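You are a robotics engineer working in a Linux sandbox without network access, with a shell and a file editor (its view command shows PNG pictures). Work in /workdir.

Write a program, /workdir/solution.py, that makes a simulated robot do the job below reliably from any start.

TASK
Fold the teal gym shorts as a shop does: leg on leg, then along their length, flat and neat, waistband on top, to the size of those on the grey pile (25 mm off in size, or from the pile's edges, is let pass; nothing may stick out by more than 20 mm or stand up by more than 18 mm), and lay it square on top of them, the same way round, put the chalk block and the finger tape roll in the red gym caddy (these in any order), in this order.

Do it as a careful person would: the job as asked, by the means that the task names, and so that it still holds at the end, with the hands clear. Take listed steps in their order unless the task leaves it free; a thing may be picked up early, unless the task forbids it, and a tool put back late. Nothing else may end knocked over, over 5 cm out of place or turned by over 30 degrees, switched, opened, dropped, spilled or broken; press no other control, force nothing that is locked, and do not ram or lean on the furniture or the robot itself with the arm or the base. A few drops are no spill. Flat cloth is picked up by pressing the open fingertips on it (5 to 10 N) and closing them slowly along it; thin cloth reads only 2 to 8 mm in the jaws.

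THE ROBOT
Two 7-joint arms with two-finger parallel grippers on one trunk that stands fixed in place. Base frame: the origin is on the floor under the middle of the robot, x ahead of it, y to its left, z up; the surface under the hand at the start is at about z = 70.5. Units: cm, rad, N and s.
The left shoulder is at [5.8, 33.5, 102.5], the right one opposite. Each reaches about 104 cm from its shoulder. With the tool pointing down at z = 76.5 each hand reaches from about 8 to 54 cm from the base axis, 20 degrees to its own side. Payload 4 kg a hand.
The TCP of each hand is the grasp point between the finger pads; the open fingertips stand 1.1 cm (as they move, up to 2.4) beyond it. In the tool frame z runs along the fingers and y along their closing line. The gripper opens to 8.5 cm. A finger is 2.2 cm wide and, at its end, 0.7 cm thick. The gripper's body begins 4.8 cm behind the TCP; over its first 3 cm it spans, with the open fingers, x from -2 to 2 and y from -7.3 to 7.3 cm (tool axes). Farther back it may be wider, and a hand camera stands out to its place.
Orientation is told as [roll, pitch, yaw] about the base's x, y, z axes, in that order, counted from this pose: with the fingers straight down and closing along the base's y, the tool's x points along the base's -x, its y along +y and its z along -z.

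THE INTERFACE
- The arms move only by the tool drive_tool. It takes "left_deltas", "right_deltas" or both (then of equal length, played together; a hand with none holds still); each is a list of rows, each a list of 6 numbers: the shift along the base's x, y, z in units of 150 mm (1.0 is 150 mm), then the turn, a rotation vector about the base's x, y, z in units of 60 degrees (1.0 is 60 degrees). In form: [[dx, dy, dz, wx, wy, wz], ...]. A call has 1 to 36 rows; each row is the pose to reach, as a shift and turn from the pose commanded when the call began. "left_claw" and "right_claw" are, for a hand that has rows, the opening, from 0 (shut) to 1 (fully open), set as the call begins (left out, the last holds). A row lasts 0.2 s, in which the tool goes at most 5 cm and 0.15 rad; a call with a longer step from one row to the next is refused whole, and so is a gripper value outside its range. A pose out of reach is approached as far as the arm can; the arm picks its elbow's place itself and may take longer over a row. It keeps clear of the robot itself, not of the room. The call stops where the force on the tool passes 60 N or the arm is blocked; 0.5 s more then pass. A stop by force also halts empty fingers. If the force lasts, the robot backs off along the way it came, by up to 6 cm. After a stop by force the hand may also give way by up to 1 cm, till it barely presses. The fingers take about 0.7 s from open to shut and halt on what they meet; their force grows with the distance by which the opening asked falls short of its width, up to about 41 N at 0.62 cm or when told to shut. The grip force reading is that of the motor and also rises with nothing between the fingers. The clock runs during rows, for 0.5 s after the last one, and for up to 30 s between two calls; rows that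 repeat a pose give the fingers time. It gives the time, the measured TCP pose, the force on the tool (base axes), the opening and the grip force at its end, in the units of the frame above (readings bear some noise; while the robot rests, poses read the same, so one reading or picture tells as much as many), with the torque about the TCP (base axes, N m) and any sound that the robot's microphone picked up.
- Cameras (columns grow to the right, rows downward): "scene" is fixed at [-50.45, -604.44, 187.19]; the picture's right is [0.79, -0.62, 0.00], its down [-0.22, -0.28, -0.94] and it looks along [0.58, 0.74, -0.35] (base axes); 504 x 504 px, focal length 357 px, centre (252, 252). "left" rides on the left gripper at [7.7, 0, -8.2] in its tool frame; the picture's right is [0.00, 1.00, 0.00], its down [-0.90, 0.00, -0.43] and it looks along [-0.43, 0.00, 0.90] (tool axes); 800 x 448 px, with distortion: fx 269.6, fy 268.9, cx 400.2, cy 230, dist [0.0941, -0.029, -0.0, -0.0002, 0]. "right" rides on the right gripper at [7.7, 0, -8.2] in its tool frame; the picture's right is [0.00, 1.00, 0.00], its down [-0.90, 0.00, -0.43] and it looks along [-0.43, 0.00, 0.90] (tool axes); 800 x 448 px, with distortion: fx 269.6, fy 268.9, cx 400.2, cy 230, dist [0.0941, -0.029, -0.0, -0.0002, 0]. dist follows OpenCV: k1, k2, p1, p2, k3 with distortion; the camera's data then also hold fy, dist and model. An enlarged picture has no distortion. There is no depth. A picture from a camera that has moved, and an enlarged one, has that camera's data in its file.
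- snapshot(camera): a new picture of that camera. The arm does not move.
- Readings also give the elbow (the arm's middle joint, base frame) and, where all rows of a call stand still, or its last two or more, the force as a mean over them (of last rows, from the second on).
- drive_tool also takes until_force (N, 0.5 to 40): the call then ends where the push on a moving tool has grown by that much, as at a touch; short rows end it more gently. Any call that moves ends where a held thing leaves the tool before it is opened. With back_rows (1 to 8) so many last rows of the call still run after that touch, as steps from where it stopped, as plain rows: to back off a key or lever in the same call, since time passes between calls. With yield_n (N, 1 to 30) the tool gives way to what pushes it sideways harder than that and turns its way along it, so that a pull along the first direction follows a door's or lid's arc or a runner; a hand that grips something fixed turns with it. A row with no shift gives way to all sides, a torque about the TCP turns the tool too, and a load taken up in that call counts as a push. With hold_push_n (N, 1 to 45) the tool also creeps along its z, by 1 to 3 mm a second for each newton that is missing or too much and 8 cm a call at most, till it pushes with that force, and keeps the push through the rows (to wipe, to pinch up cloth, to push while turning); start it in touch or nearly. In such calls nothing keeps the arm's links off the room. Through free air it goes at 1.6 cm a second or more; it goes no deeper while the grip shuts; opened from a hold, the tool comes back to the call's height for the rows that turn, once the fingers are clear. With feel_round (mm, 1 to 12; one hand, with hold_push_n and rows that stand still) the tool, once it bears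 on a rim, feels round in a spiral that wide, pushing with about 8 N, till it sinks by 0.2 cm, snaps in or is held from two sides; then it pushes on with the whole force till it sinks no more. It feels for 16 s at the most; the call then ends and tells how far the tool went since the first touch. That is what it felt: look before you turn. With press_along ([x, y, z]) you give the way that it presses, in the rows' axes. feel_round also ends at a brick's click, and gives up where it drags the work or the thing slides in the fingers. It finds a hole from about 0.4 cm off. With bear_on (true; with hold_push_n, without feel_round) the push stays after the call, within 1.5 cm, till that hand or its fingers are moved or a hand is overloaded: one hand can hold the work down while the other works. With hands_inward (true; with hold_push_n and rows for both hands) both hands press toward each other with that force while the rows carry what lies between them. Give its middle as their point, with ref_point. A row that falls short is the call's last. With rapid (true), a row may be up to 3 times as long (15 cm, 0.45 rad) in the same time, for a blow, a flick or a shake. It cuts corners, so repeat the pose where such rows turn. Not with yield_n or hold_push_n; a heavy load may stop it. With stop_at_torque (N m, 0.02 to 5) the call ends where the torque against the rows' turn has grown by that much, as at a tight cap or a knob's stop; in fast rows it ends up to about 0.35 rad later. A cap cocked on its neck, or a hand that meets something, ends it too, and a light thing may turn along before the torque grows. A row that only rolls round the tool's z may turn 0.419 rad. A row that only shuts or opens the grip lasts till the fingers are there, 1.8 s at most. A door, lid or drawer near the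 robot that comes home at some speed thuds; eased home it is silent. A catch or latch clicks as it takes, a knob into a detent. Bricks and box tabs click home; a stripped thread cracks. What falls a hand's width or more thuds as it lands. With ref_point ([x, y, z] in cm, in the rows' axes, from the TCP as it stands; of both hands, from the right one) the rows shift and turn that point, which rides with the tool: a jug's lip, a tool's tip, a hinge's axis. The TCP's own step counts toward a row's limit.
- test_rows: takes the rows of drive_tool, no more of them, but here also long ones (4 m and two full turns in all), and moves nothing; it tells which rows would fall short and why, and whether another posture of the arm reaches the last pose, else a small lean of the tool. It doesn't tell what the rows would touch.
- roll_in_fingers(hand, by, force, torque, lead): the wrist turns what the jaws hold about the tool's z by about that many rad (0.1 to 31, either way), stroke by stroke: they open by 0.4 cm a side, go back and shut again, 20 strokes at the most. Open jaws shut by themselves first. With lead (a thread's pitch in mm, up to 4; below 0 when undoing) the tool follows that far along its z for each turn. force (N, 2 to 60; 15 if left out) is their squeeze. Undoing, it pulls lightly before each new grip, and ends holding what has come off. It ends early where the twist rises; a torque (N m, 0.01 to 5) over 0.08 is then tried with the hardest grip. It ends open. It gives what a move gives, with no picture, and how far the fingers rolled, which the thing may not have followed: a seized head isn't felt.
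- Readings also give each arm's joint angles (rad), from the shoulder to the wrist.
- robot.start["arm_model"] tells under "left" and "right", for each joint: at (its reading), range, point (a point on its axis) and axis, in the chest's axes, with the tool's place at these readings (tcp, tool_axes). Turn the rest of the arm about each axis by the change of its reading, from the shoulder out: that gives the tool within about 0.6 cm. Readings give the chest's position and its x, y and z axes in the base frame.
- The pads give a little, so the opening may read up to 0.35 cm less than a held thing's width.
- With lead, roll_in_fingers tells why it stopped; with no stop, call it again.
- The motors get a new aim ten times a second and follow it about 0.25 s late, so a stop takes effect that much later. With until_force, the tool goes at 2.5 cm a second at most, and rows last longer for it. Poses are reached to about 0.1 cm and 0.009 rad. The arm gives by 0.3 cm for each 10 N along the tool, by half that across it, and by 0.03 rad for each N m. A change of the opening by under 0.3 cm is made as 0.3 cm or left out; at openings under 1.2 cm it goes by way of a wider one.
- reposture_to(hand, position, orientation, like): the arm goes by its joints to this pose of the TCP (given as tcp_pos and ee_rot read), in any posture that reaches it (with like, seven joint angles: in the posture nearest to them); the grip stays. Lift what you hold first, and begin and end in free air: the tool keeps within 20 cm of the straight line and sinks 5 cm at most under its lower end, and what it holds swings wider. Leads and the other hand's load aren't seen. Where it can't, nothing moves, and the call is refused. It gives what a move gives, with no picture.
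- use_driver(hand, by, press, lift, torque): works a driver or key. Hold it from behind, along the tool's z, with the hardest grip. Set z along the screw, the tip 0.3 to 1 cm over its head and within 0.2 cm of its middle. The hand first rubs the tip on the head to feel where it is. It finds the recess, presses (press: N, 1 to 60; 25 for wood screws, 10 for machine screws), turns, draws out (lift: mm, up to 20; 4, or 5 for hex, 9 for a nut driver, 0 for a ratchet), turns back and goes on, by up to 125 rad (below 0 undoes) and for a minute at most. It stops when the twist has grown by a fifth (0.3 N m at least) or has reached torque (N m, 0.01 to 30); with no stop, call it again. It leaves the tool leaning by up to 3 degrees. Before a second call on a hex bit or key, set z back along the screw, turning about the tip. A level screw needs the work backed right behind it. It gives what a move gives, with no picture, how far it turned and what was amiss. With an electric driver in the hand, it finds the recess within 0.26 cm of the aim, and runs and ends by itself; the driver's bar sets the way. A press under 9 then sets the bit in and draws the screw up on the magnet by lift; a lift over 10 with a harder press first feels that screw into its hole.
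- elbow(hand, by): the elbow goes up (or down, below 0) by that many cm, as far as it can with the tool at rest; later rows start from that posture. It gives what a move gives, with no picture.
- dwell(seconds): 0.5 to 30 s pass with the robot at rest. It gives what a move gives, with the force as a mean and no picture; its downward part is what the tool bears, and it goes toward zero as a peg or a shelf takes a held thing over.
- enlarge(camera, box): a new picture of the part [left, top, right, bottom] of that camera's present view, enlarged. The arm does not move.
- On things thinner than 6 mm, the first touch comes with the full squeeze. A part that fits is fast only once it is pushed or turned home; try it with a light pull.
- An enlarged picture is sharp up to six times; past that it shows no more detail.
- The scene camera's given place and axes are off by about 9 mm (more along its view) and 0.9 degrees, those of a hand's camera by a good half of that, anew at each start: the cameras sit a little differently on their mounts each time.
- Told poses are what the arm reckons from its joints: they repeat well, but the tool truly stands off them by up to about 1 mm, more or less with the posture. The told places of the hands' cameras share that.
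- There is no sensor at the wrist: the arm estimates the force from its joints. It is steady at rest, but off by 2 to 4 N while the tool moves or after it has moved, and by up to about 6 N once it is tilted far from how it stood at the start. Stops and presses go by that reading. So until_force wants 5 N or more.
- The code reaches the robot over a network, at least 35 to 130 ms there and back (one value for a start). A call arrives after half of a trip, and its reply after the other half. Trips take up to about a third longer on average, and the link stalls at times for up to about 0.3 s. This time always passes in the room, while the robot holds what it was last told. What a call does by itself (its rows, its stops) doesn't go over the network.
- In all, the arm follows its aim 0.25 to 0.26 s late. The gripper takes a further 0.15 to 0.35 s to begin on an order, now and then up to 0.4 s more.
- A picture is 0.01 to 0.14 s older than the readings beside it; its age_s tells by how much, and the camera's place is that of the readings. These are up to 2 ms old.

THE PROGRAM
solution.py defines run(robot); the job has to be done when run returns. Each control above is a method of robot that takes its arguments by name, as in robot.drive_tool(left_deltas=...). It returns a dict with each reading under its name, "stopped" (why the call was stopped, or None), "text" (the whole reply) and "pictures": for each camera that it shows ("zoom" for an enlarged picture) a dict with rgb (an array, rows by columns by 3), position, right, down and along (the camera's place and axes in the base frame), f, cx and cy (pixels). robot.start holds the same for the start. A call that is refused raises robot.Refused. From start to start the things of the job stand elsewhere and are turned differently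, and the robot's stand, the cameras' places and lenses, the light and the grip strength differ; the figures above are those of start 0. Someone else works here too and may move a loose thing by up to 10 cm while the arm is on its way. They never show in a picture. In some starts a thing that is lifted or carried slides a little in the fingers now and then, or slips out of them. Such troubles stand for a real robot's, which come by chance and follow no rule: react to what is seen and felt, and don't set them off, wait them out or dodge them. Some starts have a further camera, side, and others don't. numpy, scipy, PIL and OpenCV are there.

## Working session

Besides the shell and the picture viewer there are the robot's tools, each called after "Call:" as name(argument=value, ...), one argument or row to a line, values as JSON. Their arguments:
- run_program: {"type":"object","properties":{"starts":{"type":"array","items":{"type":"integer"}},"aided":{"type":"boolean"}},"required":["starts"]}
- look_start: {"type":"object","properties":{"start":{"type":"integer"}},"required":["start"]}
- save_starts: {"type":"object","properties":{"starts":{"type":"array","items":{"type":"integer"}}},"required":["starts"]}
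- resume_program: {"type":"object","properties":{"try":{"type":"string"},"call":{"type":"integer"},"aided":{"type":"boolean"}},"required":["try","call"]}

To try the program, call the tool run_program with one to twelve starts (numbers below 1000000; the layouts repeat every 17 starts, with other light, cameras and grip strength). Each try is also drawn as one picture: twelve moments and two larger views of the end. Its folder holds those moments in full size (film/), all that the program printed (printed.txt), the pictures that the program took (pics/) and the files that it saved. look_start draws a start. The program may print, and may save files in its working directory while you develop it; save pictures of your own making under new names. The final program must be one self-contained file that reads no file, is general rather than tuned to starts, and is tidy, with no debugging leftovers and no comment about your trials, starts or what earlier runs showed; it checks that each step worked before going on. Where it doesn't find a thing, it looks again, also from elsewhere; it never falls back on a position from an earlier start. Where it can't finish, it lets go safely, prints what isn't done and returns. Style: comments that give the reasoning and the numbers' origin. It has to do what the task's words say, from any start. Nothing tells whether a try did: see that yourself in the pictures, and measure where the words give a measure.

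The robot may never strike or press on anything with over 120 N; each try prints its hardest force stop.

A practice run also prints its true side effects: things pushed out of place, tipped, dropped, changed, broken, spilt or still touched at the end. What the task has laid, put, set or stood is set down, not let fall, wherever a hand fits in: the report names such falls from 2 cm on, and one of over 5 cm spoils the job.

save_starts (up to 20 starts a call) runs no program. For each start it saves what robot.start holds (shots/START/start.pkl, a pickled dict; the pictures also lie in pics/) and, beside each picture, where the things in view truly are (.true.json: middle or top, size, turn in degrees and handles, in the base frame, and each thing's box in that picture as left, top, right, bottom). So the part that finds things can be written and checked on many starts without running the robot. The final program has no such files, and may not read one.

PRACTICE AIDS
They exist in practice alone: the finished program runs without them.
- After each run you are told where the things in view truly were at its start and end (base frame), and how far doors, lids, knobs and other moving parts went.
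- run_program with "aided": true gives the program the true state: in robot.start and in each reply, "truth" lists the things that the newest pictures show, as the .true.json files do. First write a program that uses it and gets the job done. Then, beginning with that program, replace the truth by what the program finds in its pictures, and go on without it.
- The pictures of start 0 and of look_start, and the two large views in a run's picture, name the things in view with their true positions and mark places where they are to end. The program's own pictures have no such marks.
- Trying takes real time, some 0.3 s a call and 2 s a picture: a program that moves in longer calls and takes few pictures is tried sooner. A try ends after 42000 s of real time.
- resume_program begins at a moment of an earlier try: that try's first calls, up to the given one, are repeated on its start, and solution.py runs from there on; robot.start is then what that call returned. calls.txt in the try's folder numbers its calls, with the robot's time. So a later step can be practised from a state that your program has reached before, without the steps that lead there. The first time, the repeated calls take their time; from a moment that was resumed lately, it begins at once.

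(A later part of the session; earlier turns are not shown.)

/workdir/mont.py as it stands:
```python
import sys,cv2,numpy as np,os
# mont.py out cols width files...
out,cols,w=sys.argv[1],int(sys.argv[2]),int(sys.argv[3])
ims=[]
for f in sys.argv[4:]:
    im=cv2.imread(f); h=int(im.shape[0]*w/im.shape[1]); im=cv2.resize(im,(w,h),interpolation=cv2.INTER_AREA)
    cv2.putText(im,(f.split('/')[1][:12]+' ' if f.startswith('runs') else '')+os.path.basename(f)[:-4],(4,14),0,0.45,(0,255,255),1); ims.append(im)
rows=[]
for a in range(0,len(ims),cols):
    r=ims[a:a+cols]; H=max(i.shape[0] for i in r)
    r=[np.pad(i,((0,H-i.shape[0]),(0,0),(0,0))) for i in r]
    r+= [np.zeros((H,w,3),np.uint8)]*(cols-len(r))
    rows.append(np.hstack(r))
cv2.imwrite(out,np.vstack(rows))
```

View /workdir/tmp/m.png

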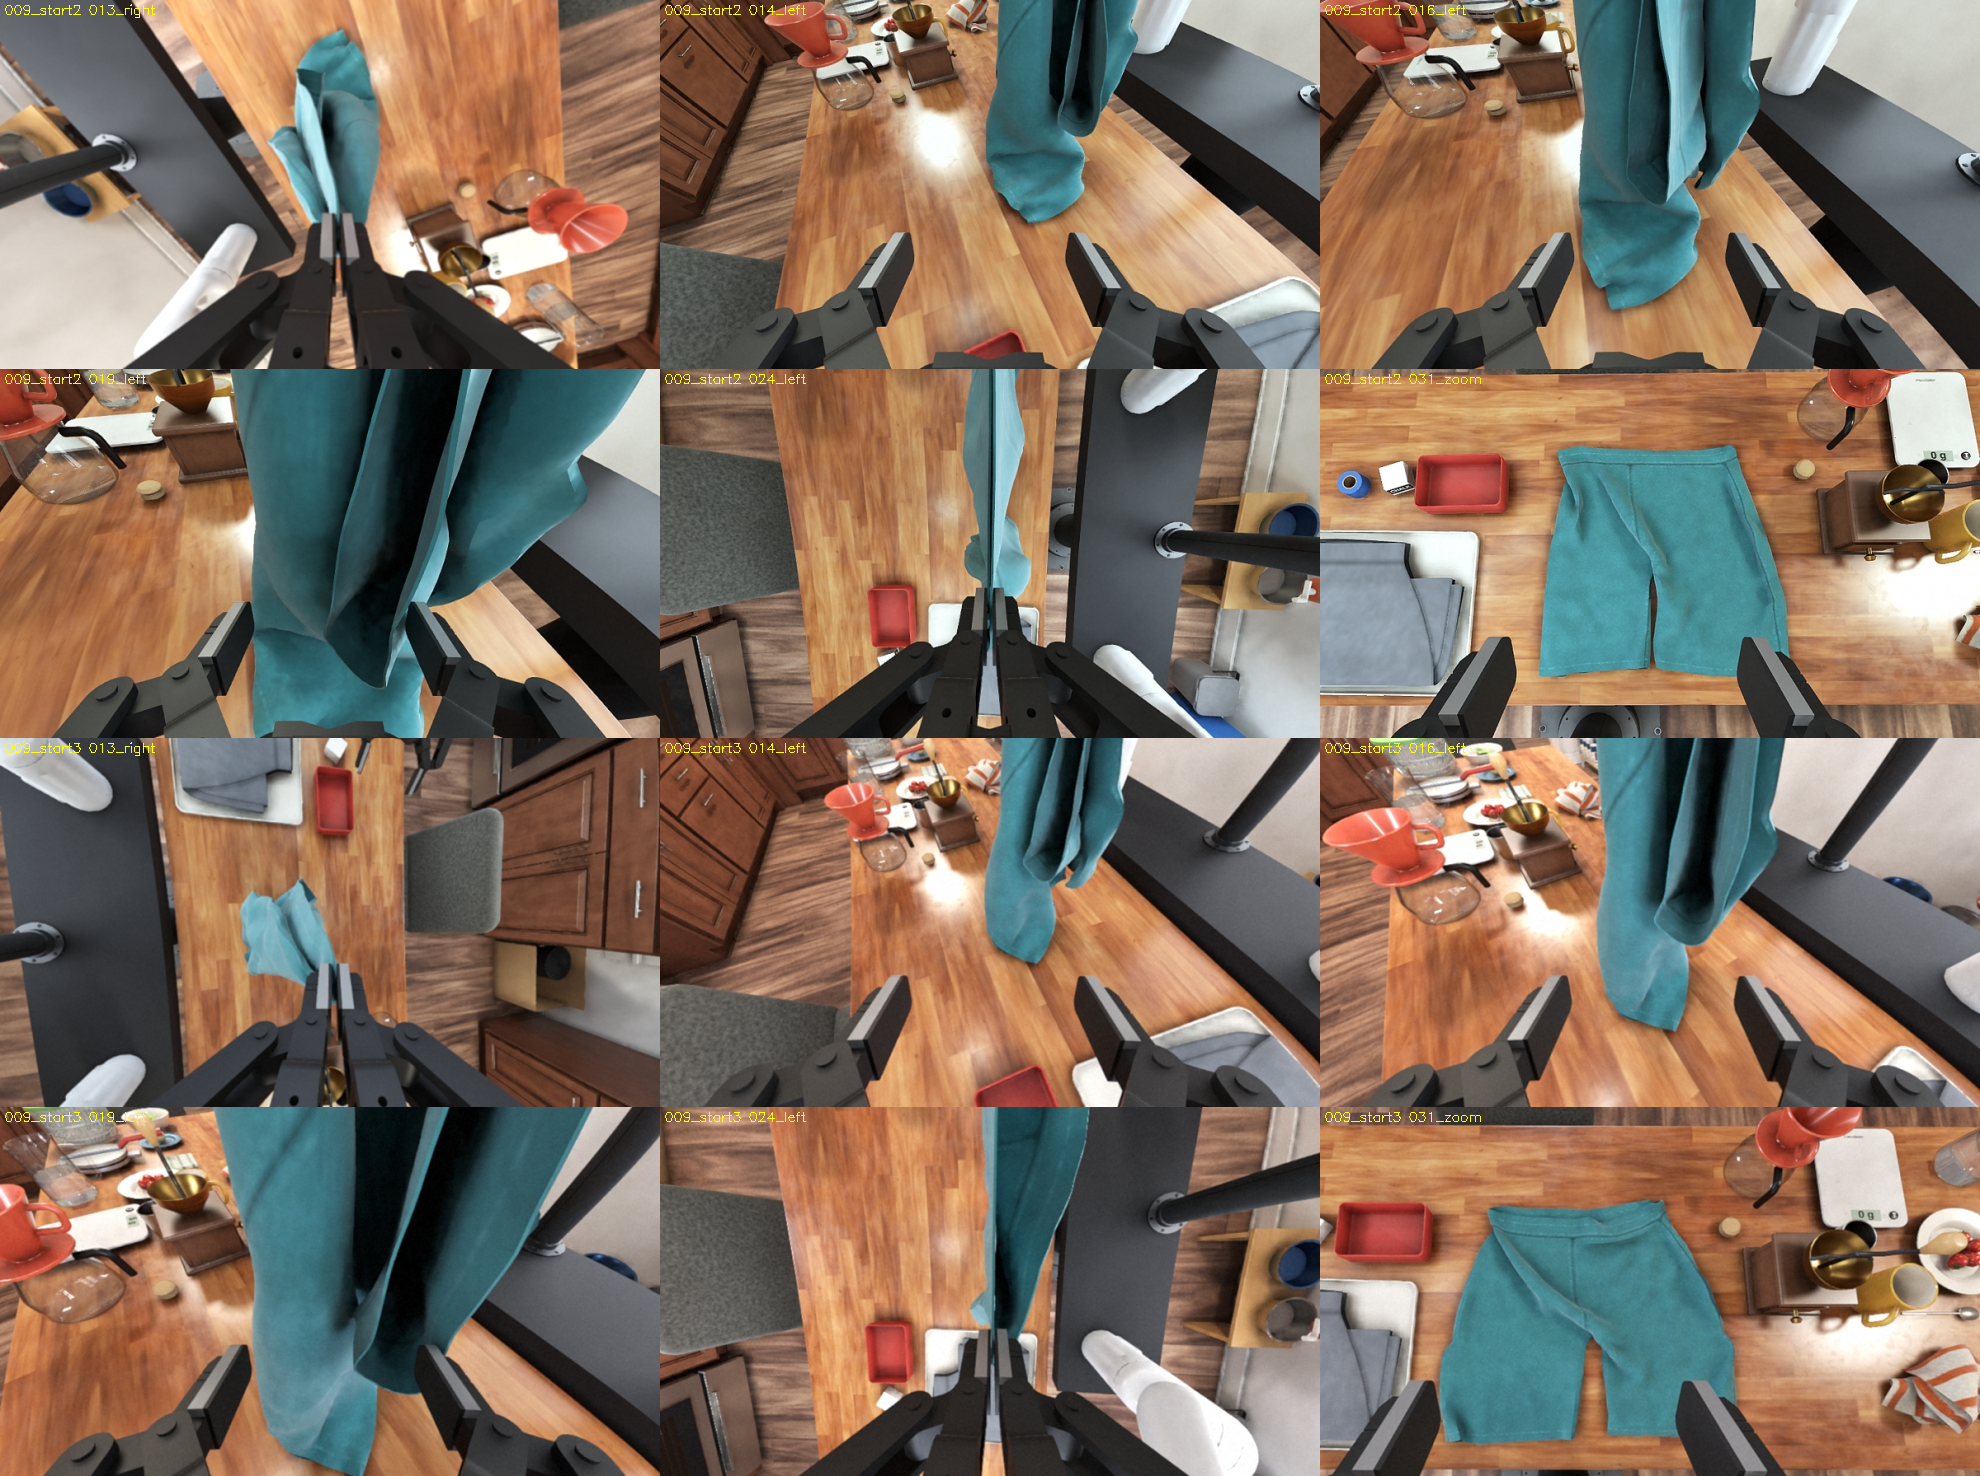

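View /workdir/tmp/v.png

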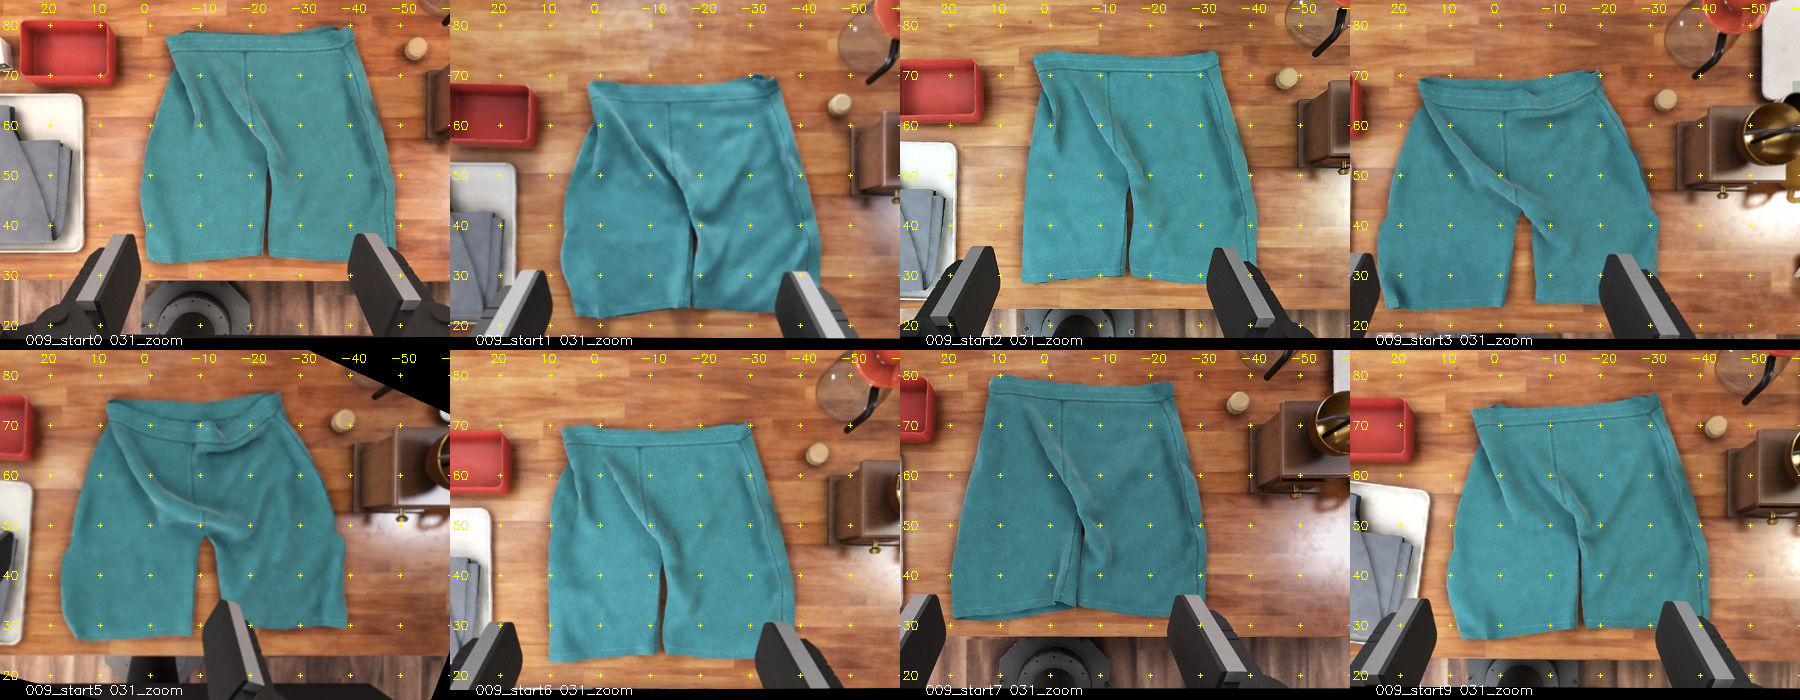

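```bash
cd /workdir && R=runs/009_start; python vt.py tmp/v.png 15,85,-45,25 5 71.5 5 $(for s in 1 2 6 7 9; do echo ${R}$s/pics/050_zoom.png; done); python mont.py tmp/m.png 3 660 $(for s in 1 9; do echo ${R}$s/pics/040_left.png ${R}$s/pics/044_left.png ${R}$s/pics/059_left.png ${R}$s/pics/065_zoom.png  ${R}$s/pics/066_right.png ${R}$s/pics/086_right.png; done); grep -E "^half|^fold|^done|^pat|^final|real" runs/009_start9/log.txt | cut -c1-240
```

```text
real 1315.661364555359
half hang t=62 l:[ 36.1 -30.9 101.7] w0.37 F[ 1.  1. -2.] r:[ 70.9 -32.  101.5] w0.65 F[-1.  0. -1.] [[30.0,-33.9,78.1],[29.5,-30.5,76.9],[74.8,-30.3,87.5],[72.4,-35.1,86.6]] [74.3, -30.4, 100.0] 0.16 103.8
half down t=66 l:[36.2 -1.9 74.3] w0.37 F[ 0.  0. -1.] r:[70.3 -2.  74.4] w0.65 F[-0. -1. -0.] [[27.4,-22.9,72.0],[28.5,-24.5,70.6],[74.7,-12.8,72.2],[72.4,-14.5,73.9]] [74.1, -0.5, 73.4] 0.44 76.2
half t=74 l:[ 35.9  -8.9 124. ] w8.53 F[ 0.  1. -0.] r:[ 36.  -55.8 105.1] w3.43 F[ 0.  2. -1.] [[27.4,-23.0,72.0],[28.5,-24.5,70.6],[74.6,-12.9,72.3],[72.3,-14.7,74.0]] [74.8, 2.0, 71.7] 0.48 74.5
real 1763.860295534134
fold 47.900000000000006 -24.499999999999496 1.6000000000008754
fold hang t=90 l:[ 56.8  43.8 104. ] w0.41 F[ 1. -2. -2.] r:[ 54.4  22.2 103.9] w0.61 F[ 1.  5. -2.] [[51.4,23.5,82.5],[54.8,22.7,82.3],[56.0,30.5,74.8],[61.4,29.3,80.2]] [63.1, 44.7, 77.6] 0.1 104.0
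fold down t=94 l:[33.5 47.4 77.6] w0.41 F[ 3. -2.  5.] r:[31.1 24.6 77.9] w0.65 F[5. 1. 5.] [[48.1,23.3,74.2],[49.6,22.3,75.8],[57.8,30.2,72.4],[54.1,29.7,77.3]] [58.5, 45.1, 77.7] 0.29 78.5
done t=100 l:[ 32.7  33.3 105.6] w8.53 F[-2.  1. -1.] r:[39.6  5.2 84.7] w8.53 F[1. 0. 1.] [[48.1,23.4,74.2],[49.7,22.3,75.8],[57.6,30.3,72.2],[54.2,29.6,77.3]] [58.7, 46.1, 76.8] 0.31 78.1
real 2467.1952607631683
patted t=106 l:[31.  43.1 75.7] w8.57 F[1. 1. 6.] r:[29.1 27.6 75.7] w8.53 F[ 1. -1.  2.] [[48.1,23.4,74.2],[49.6,22.3,75.8],[57.7,30.2,72.3],[53.7,29.6,77.4]] [58.6, 45.4, 77.1] 0.31 78.0
pat off t=108 l:[31.  43.1 81.5] w8.53 F[1. 0. 0.] r:[29.1 27.5 81.7] w8.47 F[ 1. -1. -0.] [[48.1,23.4,74.2],[49.7,22.3,75.8],[57.7,30.2,72.3],[53.8,29.5,77.4]] [58.6, 45.7, 76.9] 0.31 78.1
patted t=111 l:[54.7 37.6 75.7] w8.57 F[-3.  0.  9.] r:[29.1 27.5 81.7] w8.47 F[-0. -0. -0.] [[48.1,23.4,74.2],[49.7,22.3,75.8],[57.8,30.1,72.5],[53.9,29.8,77.0]] [58.6, 45.8, 76.6] 0.31 78.1
pat off t=112 l:[54.7 37.6 81.3] w8.53 F[ 0.  2. -1.] r:[29.1 27.5 81.6] w8.47 F[-0. -0. -1.] [[48.1,23.3,74.2],[49.7,22.3,75.8],[57.7,30.2,72.3],[53.9,29.5,77.3]] [58.6, 45.8, 76.9] 0.31 78.1
patted t=115 l:[54.  31.1 77. ] w2.01 F[-3. -0.  9.] r:[29.1 27.5 81.6] w8.47 F[-0.  1. -1.] [[48.1,23.4,74.2],[49.7,22.3,75.8],[57.8,30.1,72.5],[54.0,29.1,74.8]] [58.6, 45.8, 76.9] 0.31 78.1
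pat off t=116 l:[54.  31.1 82.6] w2.01 F[-1.  0. -1.] r:[29.1 27.5 81.6] w8.47 F[-1.  1. -0.] [[48.1,23.3,74.2],[49.7,22.3,75.8],[57.7,30.2,72.3],[54.1,29.1,76.1]] [58.6, 45.8, 76.9] 0.31 78.1
patted t=119 l:[55.6 45.  77. ] w2.01 F[ 0. -0.  8.] r:[29.1 27.5 81.7] w8.47 F[ 0.  0. -1.] [[48.1,23.4,74.2],[49.7,22.3,75.8],[57.7,30.2,72.2],[54.1,29.1,76.1]] [58.7, 45.8, 75.1] 0.31 78.1
pat off t=120 l:[55.5 45.1 82.6] w2.01 F[-1.  1. -1.] r:[29.1 27.5 81.6] w8.47 F[-0.  0. -1.] [[48.1,23.4,74.2],[49.7,22.3,75.8],[57.7,30.2,72.3],[54.1,29.1,76.1]] [58.7, 46.0, 76.2] 0.31 78.1
final t=124 l:[ 32.6  33.3 105.6] w8.47 F[-1.  0. -1.] r:[39.6  5.2 84.7] w8.47 F[1. 1. 2.] [[48.1,23.4,74.2],[49.7,22.3,75.8],[57.7,30.2,72.3],[54.1,29.1,76.1]] [58.7, 46.0, 76.2] 0.31 78.1
real 2795.154347896576Traceback (most recent call last):
  File "/workdir/vt.py", line 19, in <module>
    im=grid(ortho(load(f),z,box,s),box,s); cv2.putText(im,f.split('/')[1]+' '+f.split('/')[-1][:-4],(25,im.shape[0]-6),0,0.45,(255,255,255),1); ims.append(im)
                  ~~~~^^^
  File "/workdir/vt.py", line 5, in load
    p=json.load(open(f+'.json')); p={k:(np.array(v) if isinstance(v,list) else v) for k,v in p.items()}
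                ~~~~^^^^^^^^^^^
FileNotFoundError: [Errno 2] No such file or directory: 'runs/009_start1/pics/050_zoom.json'
[ WARN:0@0.010] global loadsave.cpp:275 findDecoder imread_('runs/009_start1/pics/040_left.png'): can't open/read file: check file path/integrity
Traceback (most recent call last):
  File "/workdir/mont.py", line 6, in <module>
    im=cv2.imread(f); h=int(im.shape[0]*w/im.shape[1]); im=cv2.resize(im,(w,h),interpolation=cv2.INTER_AREA)
                            ^^^^^^^^
AttributeError: 'NoneType' object has no attribute 'shape'
```

View /workdir/tmp/v.png

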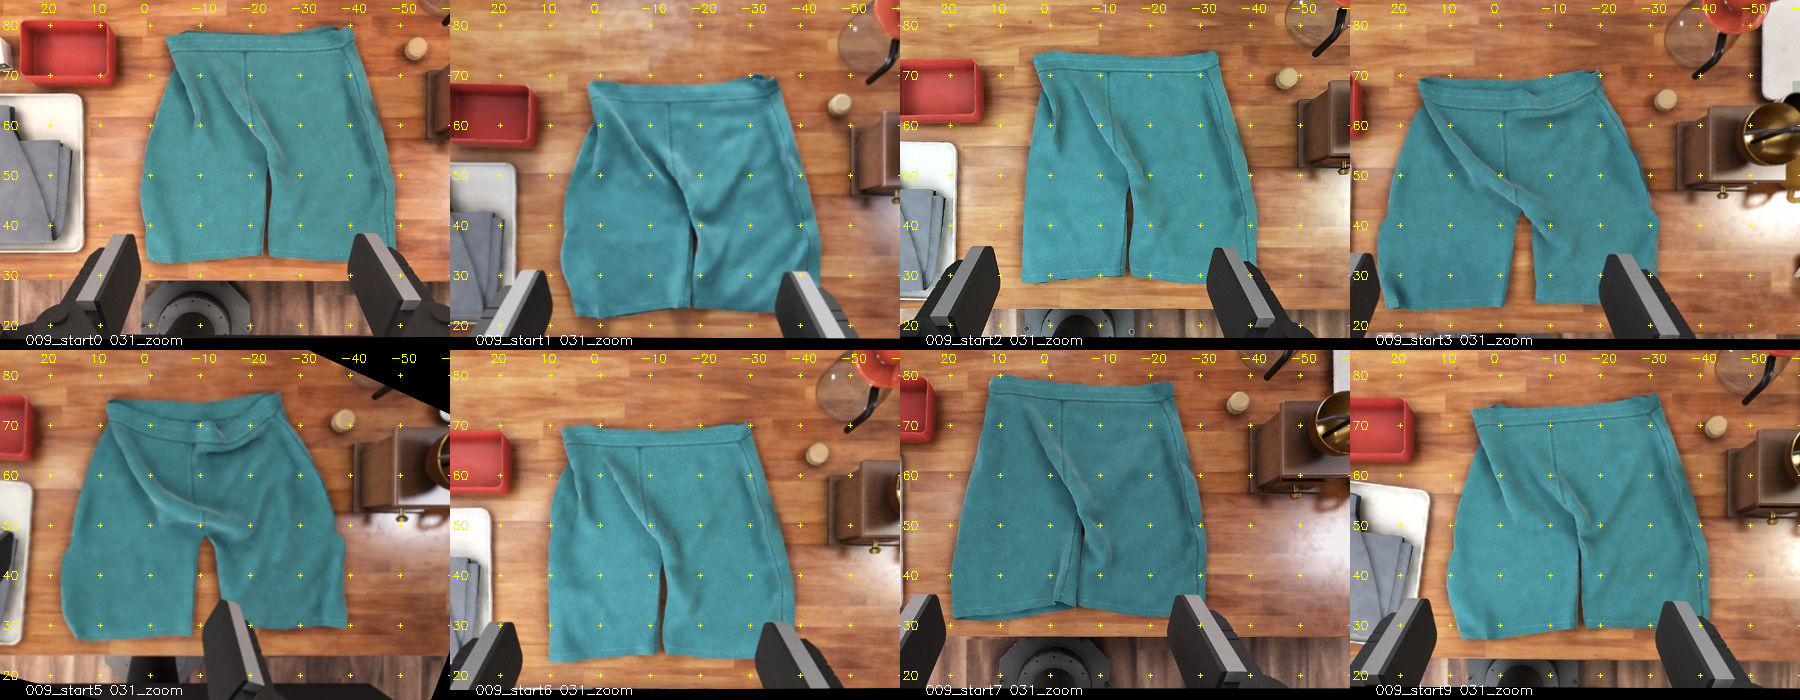

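View /workdir/tmp/m.png

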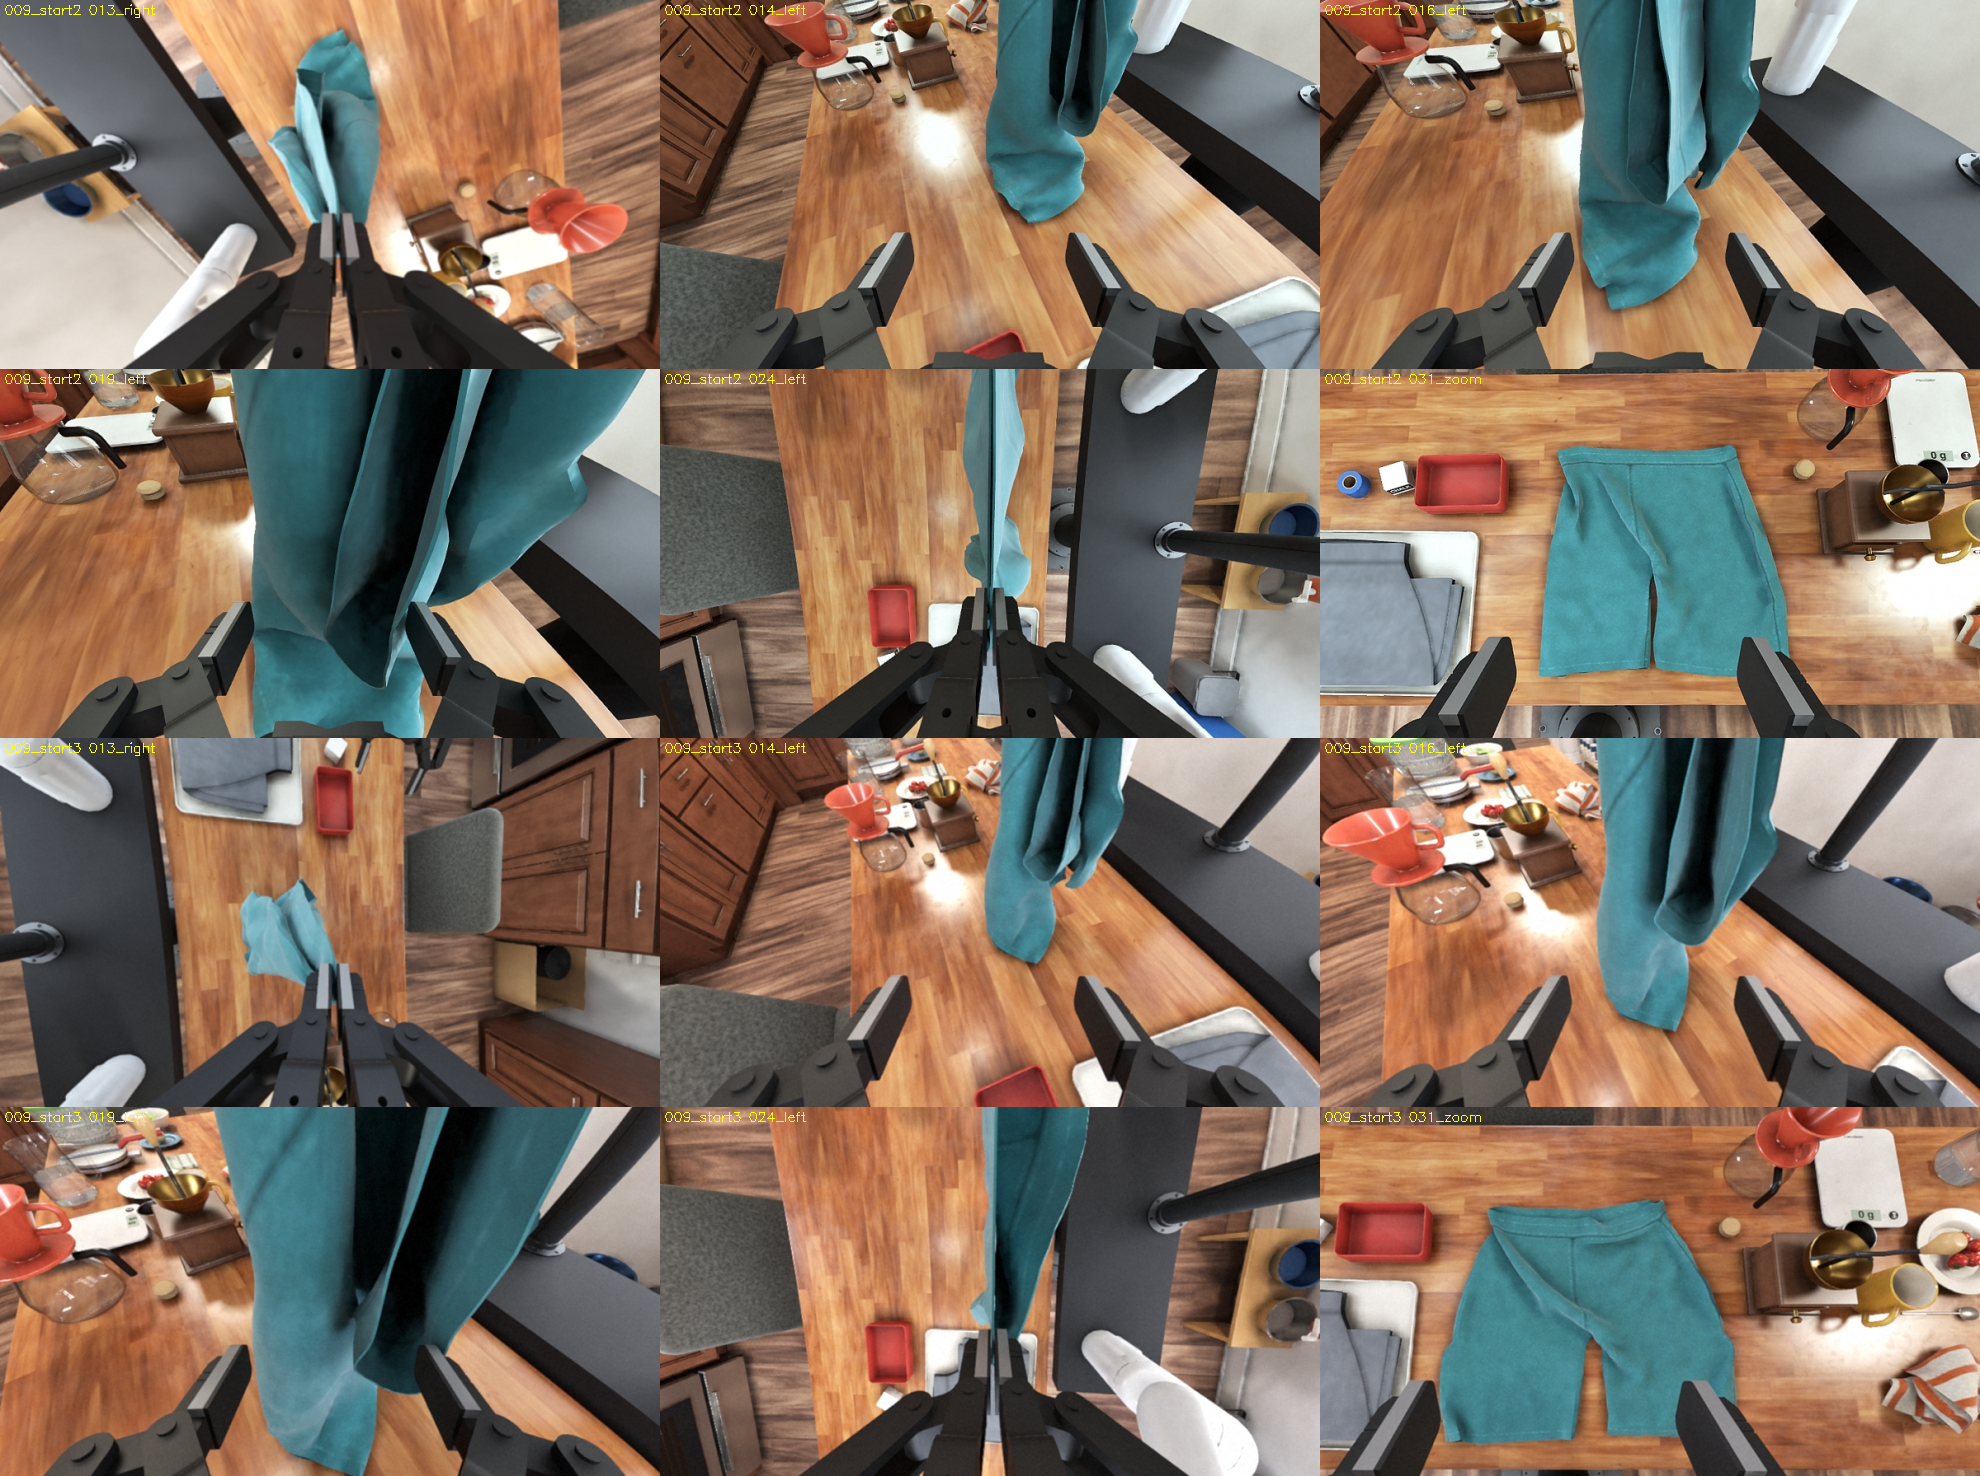

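```bash
cd /workdir && cat > pk <<'E'
#!/bin/bash
# pk run "starts" "indices" : nth program picture (start pictures left out), 1-based
for s in $2; do for i in $3; do ls runs/$1_start$s/pics/*.png | grep -v /000_ | sed -n ${i}p; done; done
E
chmod +x pk; python vt.py tmp/v.png 15,85,-40,20 5 71.5 5 $(./pk 009 "1 2 6 7 9" 17) && python mont.py tmp/m.png 3 600 $(./pk 009 "1 9" "13 15 18 20 21 24") && echo ok
```

```text
ok
```

View /workdir/tmp/v.png

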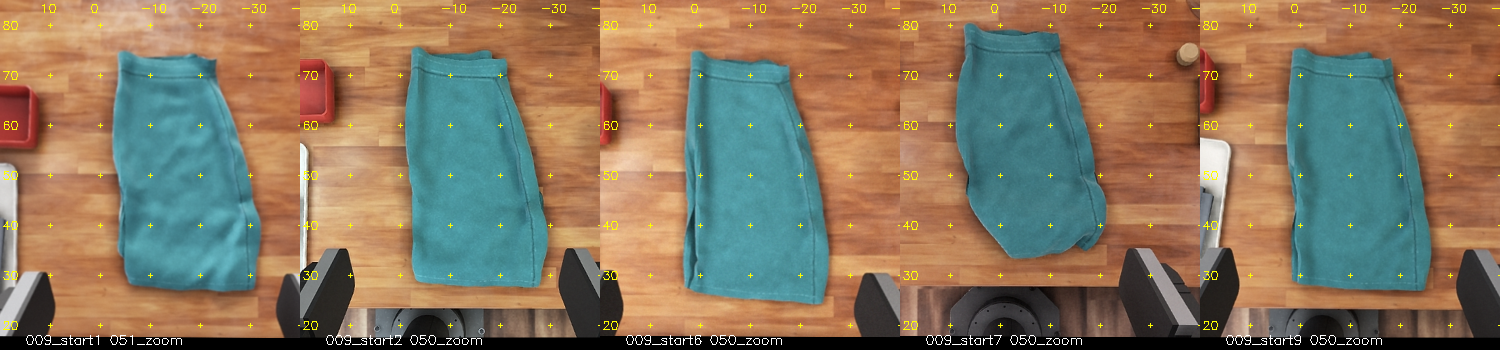

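View /workdir/tmp/m.png

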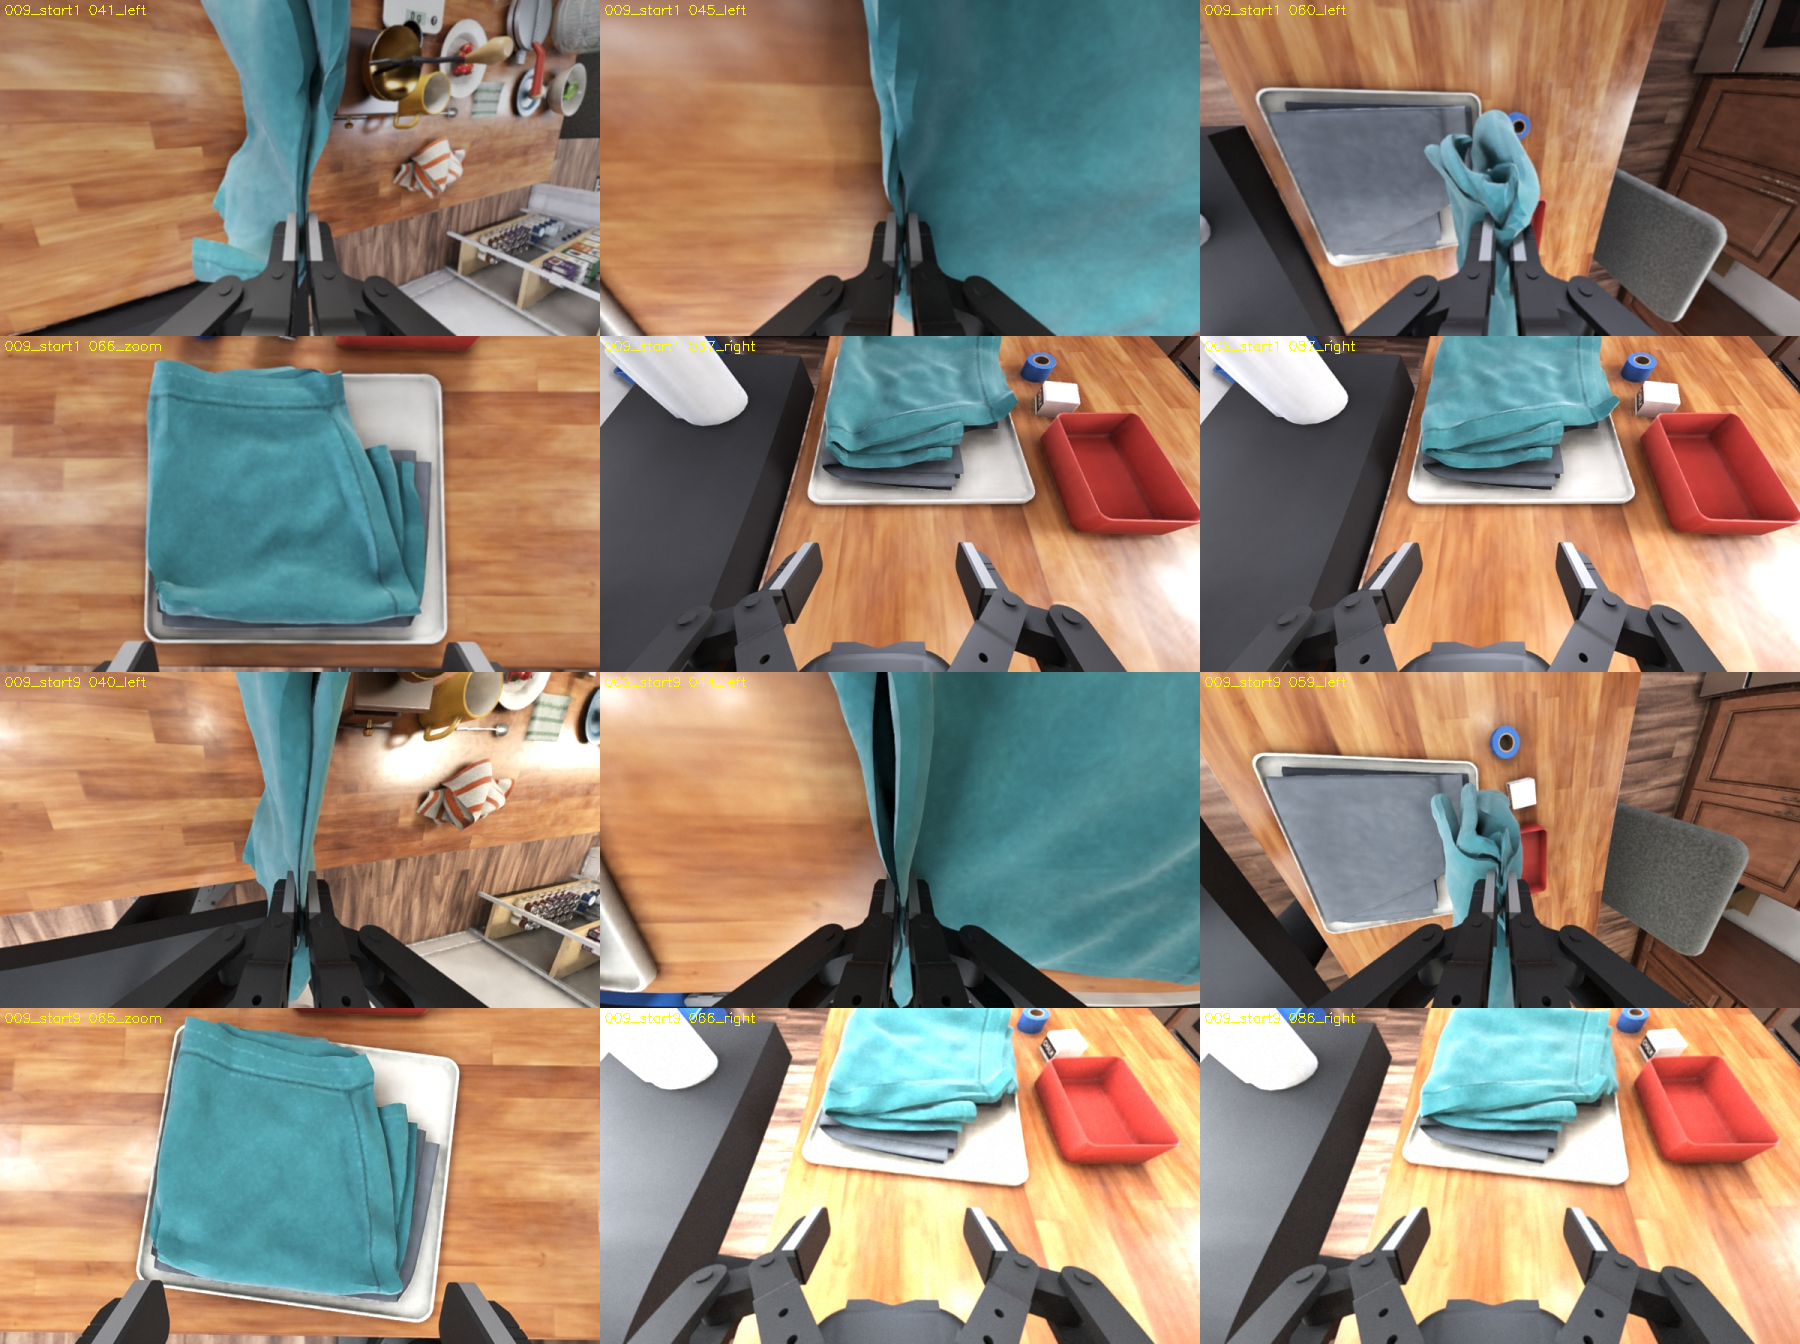

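```bash
cd /workdir && for s in 0 1 2 6 7 9; do echo == $s; awk '/^half t/{f=1} f' runs/009_start$s/log.txt | grep -E "^half t|^fold|^pressed|^shut" | cut -c1-235; done; python mont.py tmp/m.png 4 450 $(./pk 009 "2 6 7 0" "18") $(./pk 009 "2 6 7 0" "20") && echo ok
```

```text
== 0
half t=77 l:[ 36.1 -17.  124. ] w8.48 F[-1. -1. -1.] r:[ 36.  -64.  105.1] w3.43 F[-1.  2.  1.] [[36.6,-33.8,71.6],[36.8,-25.4,70.7],[79.3,-22.1,72.7],[75.2,-24.2,73.5]] [78.7, -8.0, 72.4] 0.43 77.7
fold 52.900000000000006 -32.49999999999961 -7.19999999999925
pressed t=85 l:[53.  -9.3 73.2] w4.52 F[0. 1. 5.] r:[ 53.  -30.   73.7] w4.55 F[-2.  2.  7.] [[36.7,-34.0,71.6],[36.9,-25.4,70.8],[79.2,-22.1,72.8],[74.9,-24.2,73.5]] [78.5, -8.2, 72.7] 0.44 76.4
shut t=88 l:[53.  -9.4 73.4] w0.79 F[-1.  0.  7.] r:[ 53.  -29.9  73.7] w0.36 F[-3.  2.  8.] [[36.8,-34.0,71.7],[37.2,-25.3,70.9],[78.9,-21.9,72.9],[73.6,-24.2,73.5]] [77.2, -8.9, 73.4] 0.43 75.6
fold hang t=95 l:[ 62.   44.  103.9] w0.26 F[-0. -0. -2.] r:[ 62.3  22.8 103.8] w0.36 F[-2.  2. -1.] [[61.5,23.1,80.1],[54.6,24.9,75.5],[65.0,34.5,72.0],[68.6,29.8,81.8]] [73.3, 41.3, 79.1] 0.17 104.2
fold down t=99 l:[38.  44.2 77.5] w0.4 F[ 1. -1.  5.] r:[38.6 22.  77.8] w0.36 F[-1.  2.  3.] [[59.1,21.9,74.3],[54.8,24.4,74.2],[65.3,36.7,71.7],[59.1,28.4,76.8]] [62.1, 40.3, 79.8] 0.32 81.2
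== 1
half t=78 l:[ 35.9 -12.4 123.9] w8.51 F[ 2. -2. -1.] r:[ 36.1 -59.3 105.1] w3.37 F[-0.  0. -1.] [[28.3,-29.2,71.4],[30.3,-25.6,70.6],[75.2,-18.0,72.3],[73.5,-20.2,73.8]] [75.2, -3.5, 71.5] 0.48 74.3
fold 47.5 -30.099999999999575 -3.999999999999204
pressed t=86 l:[47.4 -6.4 72.8] w7.03 F[ 2. -5.  6.] r:[ 47.6 -27.6  72.6] w7.03 F[-0. -0. 10.] [[28.4,-29.2,71.4],[30.3,-25.6,70.6],[75.1,-18.1,72.3],[73.3,-20.4,73.9]] [75.2, -3.6, 71.6] 0.48 74.0
shut t=90 l:[47.6 -6.4 73.5] w0.78 F[ 3. -2. 10.] r:[ 47.8 -27.5  73.5] w0.85 F[0. 2. 8.] [[31.2,-29.9,71.7],[32.9,-26.6,70.7],[73.4,-17.7,72.7],[70.4,-20.7,74.0]] [72.9, -3.9, 73.0] 0.43 74.6
fold hang t=96 l:[ 49.6  46.3 103.8] w0.67 F[ 3. -5.  1.] r:[ 50.   24.7 103.9] w0.81 F[-0.  0. -5.] [[47.2,23.9,84.9],[51.2,25.7,85.3],[53.5,35.6,75.0],[55.7,33.0,78.9]] [55.4, 49.9, 78.0] 0.1 104.5
fold down t=100 l:[27.  46.7 77.8] w0.67 F[13. -6. 13.] r:[27.4 24.2 77.9] w0.85 F[ 2.  5. -1.] [[41.2,23.8,74.3],[43.0,24.8,76.1],[53.5,34.7,72.8],[50.6,32.2,76.9]] [52.5, 49.5, 76.4] 0.3 78.7
== 2
half t=72 l:[ 35.9 -11.2 124. ] w8.47 F[-0.  1.  3.] r:[ 36.2 -58.  105.1] w3.43 F[-0. -1. -1.] [[27.8,-26.6,71.0],[30.2,-25.5,70.7],[75.5,-17.3,72.3],[73.4,-18.0,73.0]] [75.5, -2.2, 71.7] 0.48 74.2
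fold 48.10000000000001 -27.499999999999538 -2.1999999999991786
pressed t=80 l:[48.  -4.3 73.3] w4.52 F[-0.  1.  5.] r:[ 48.2 -25.   73.3] w4.59 F[ 1. -1.  6.] [[27.9,-26.6,71.1],[30.3,-25.5,70.7],[75.4,-17.4,72.3],[73.2,-18.2,73.0]] [75.5, -2.2, 71.8] 0.47 74.0
shut t=82 l:[48.  -4.4 73.5] w0.61 F[0. 1. 8.] r:[ 48.3 -25.   73.5] w0.37 F[ 4. -0.  8.] [[28.9,-26.0,71.8],[30.6,-25.6,70.6],[74.5,-16.6,72.5],[71.6,-18.0,73.0]] [73.4, -1.9, 72.8] 0.44 74.1
fold hang t=89 l:[ 53.9  48.5 104. ] w0.48 F[ 1. -1.  0.] r:[ 53.6  27.3 103.7] w0.37 F[ 2.  0. -3.] [[52.1,28.5,81.9],[46.6,38.3,74.2],[56.6,42.0,71.4],[58.1,35.0,78.6]] [62.9, 50.5, 77.3] 0.13 103.7
fold down t=92 l:[29.9 49.4 77.8] w0.41 F[ 6. -2.  9.] r:[29.7 27.4 77.7] w0.37 F[-0.  3.  0.] [[48.0,28.3,74.4],[45.5,38.3,75.0],[57.7,44.9,72.2],[53.3,35.4,76.0]] [54.5, 52.4, 78.0] 0.32 79.7
== 6
half t=71 l:[ 35.9  -7.1 124.1] w8.51 F[1. 1. 0.] r:[ 36.2 -53.9 104.9] w3.44 F[-0. -1. -2.] [[25.5,-22.2,72.1],[26.6,-22.5,70.6],[73.4,-13.1,72.2],[71.6,-14.0,73.8]] [74.4, 2.0, 71.9] 0.49 74.1
fold 46.7 -23.899999999999487 2.6000000000008896
pressed t=80 l:[46.8  0.3 73.1] w5.6 F[1. 0. 8.] r:[ 46.8 -21.5  72.9] w5.6 F[-1. -3.  8.] [[25.6,-22.2,72.0],[26.6,-22.5,70.6],[73.3,-13.1,72.3],[71.3,-14.2,73.8]] [74.3, 1.9, 72.1] 0.49 74.2
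shut t=83 l:[46.7  0.3 73.7] w0.72 F[ 0. -1.  7.] r:[ 46.9 -21.4  73.4] w0.84 F[ 0. -2.  8.] [[27.7,-22.1,72.4],[28.3,-22.7,70.7],[72.2,-12.9,72.4],[69.6,-14.4,73.8]] [72.4, 1.2, 73.4] 0.46 74.3
fold hang t=90 l:[ 49.8  51.2 103.9] w0.65 F[ 1.  0. -1.] r:[ 50.4  29.  103.8] w0.61 F[-1. -2. -2.] [[47.0,30.3,82.3],[50.2,50.0,74.2],[50.4,58.1,71.4],[55.8,37.4,78.6]] [57.1, 53.6, 76.7] 0.13 103.6
fold down t=94 l:[26.2 51.5 77.7] w0.68 F[ 6. -0.  9.] r:[26.9 28.1 77.6] w0.65 F[ 2. -2. -0.] [[44.1,29.9,74.3],[49.3,49.9,74.2],[50.1,60.2,71.0],[49.9,37.1,76.5]] [51.0, 54.6, 75.7] 0.33 78.1
== 7
half t=74 l:[ 35.8  -1.9 124.1] w8.49 F[-1. -2.  0.] r:[ 36.  -48.8 105.1] w3.45 F[-0.  1.  1.] [[36.1,-16.3,70.7],[40.4,-11.9,70.6],[79.1,-7.6,72.2],[78.0,-8.7,74.0]] [79.9, 7.2, 71.8] 0.44 75.0
fold 52.7 -18.699999999999413 7.200000000000955
pressed t=81 l:[52.6  5.  73.1] w5.52 F[ 2. -1.  5.] r:[ 52.8 -16.2  73. ] w5.57 F[-0. -0.  8.] [[36.1,-16.3,70.7],[40.4,-11.9,70.6],[79.1,-7.6,72.3],[77.9,-8.6,74.0]] [79.8, 7.2, 71.8] 0.44 75.0
shut t=85 l:[52.7  4.9 73.6] w0.6 F[ 4. -4.  7.] r:[ 52.8 -16.2  73.5] w0.99 F[0. 0. 8.] [[36.6,-16.7,70.7],[40.5,-12.0,70.6],[78.0,-7.0,72.5],[76.0,-8.2,74.1]] [78.1, 7.1, 73.0] 0.41 74.8
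fold hang t=92 l:[ 61.2  59.1 104. ] w0.48 F[-0. -6. -0.] r:[ 61.3  37.  103. ] w0.37 F[ 0.  5. -1.] [[61.1,37.2,83.5],[58.5,61.0,74.4],[64.1,61.4,71.0],[66.3,47.3,79.0]] [72.1, 61.5, 79.2] 0.13 104.4
fold down t=96 l:[37.7 59.4 77.7] w0.53 F[ 7. -3.  7.] r:[38.5 36.7 77.7] w0.37 F[3. 3. 3.] [[54.6,35.8,74.3],[57.7,62.0,74.4],[64.7,65.3,72.4],[61.4,46.5,76.4]] [62.3, 63.1, 75.5] 0.38 78.1
== 9
half t=74 l:[ 35.9  -8.9 124. ] w8.53 F[ 0.  1. -0.] r:[ 36.  -55.8 105.1] w3.43 F[ 0.  2. -1.] [[27.4,-23.0,72.0],[28.5,-24.5,70.6],[74.6,-12.9,72.3],[72.3,-14.7,74.0]] [74.8, 2.0, 71.7] 0.48 74.5
fold 47.900000000000006 -24.499999999999496 1.6000000000008754
pressed t=81 l:[47.8 -0.6 73. ] w5.58 F[-1.  1.  8.] r:[ 47.9 -22.   73. ] w5.51 F[-0. -0.  7.] [[27.4,-23.0,72.0],[28.5,-24.5,70.6],[74.6,-12.9,72.3],[72.3,-14.9,74.0]] [74.8, 1.8, 71.9] 0.48 74.3
shut t=84 l:[47.8 -0.7 73.4] w0.41 F[-2. -2.  8.] r:[ 48.  -22.   73.5] w0.68 F[1. 2. 7.] [[29.2,-23.2,72.1],[30.1,-25.0,70.7],[73.6,-13.3,72.7],[70.2,-15.6,74.1]] [72.9, 0.1, 73.9] 0.45 74.6
fold hang t=90 l:[ 56.8  43.8 104. ] w0.41 F[ 1. -2. -2.] r:[ 54.4  22.2 103.9] w0.61 F[ 1.  5. -2.] [[51.4,23.5,82.5],[54.8,22.7,82.3],[56.0,30.5,74.8],[61.4,29.3,80.2]] [63.1, 44.7, 77.6] 0.1 104.0
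fold down t=94 l:[33.5 47.4 77.6] w0.41 F[ 3. -2.  5.] r:[31.1 24.6 77.9] w0.65 F[5. 1. 5.] [[48.1,23.3,74.2],[49.6,22.3,75.8],[57.8,30.2,72.4],[54.1,29.7,77.3]] [58.5, 45.1, 77.7] 0.29 78.5
ok
```

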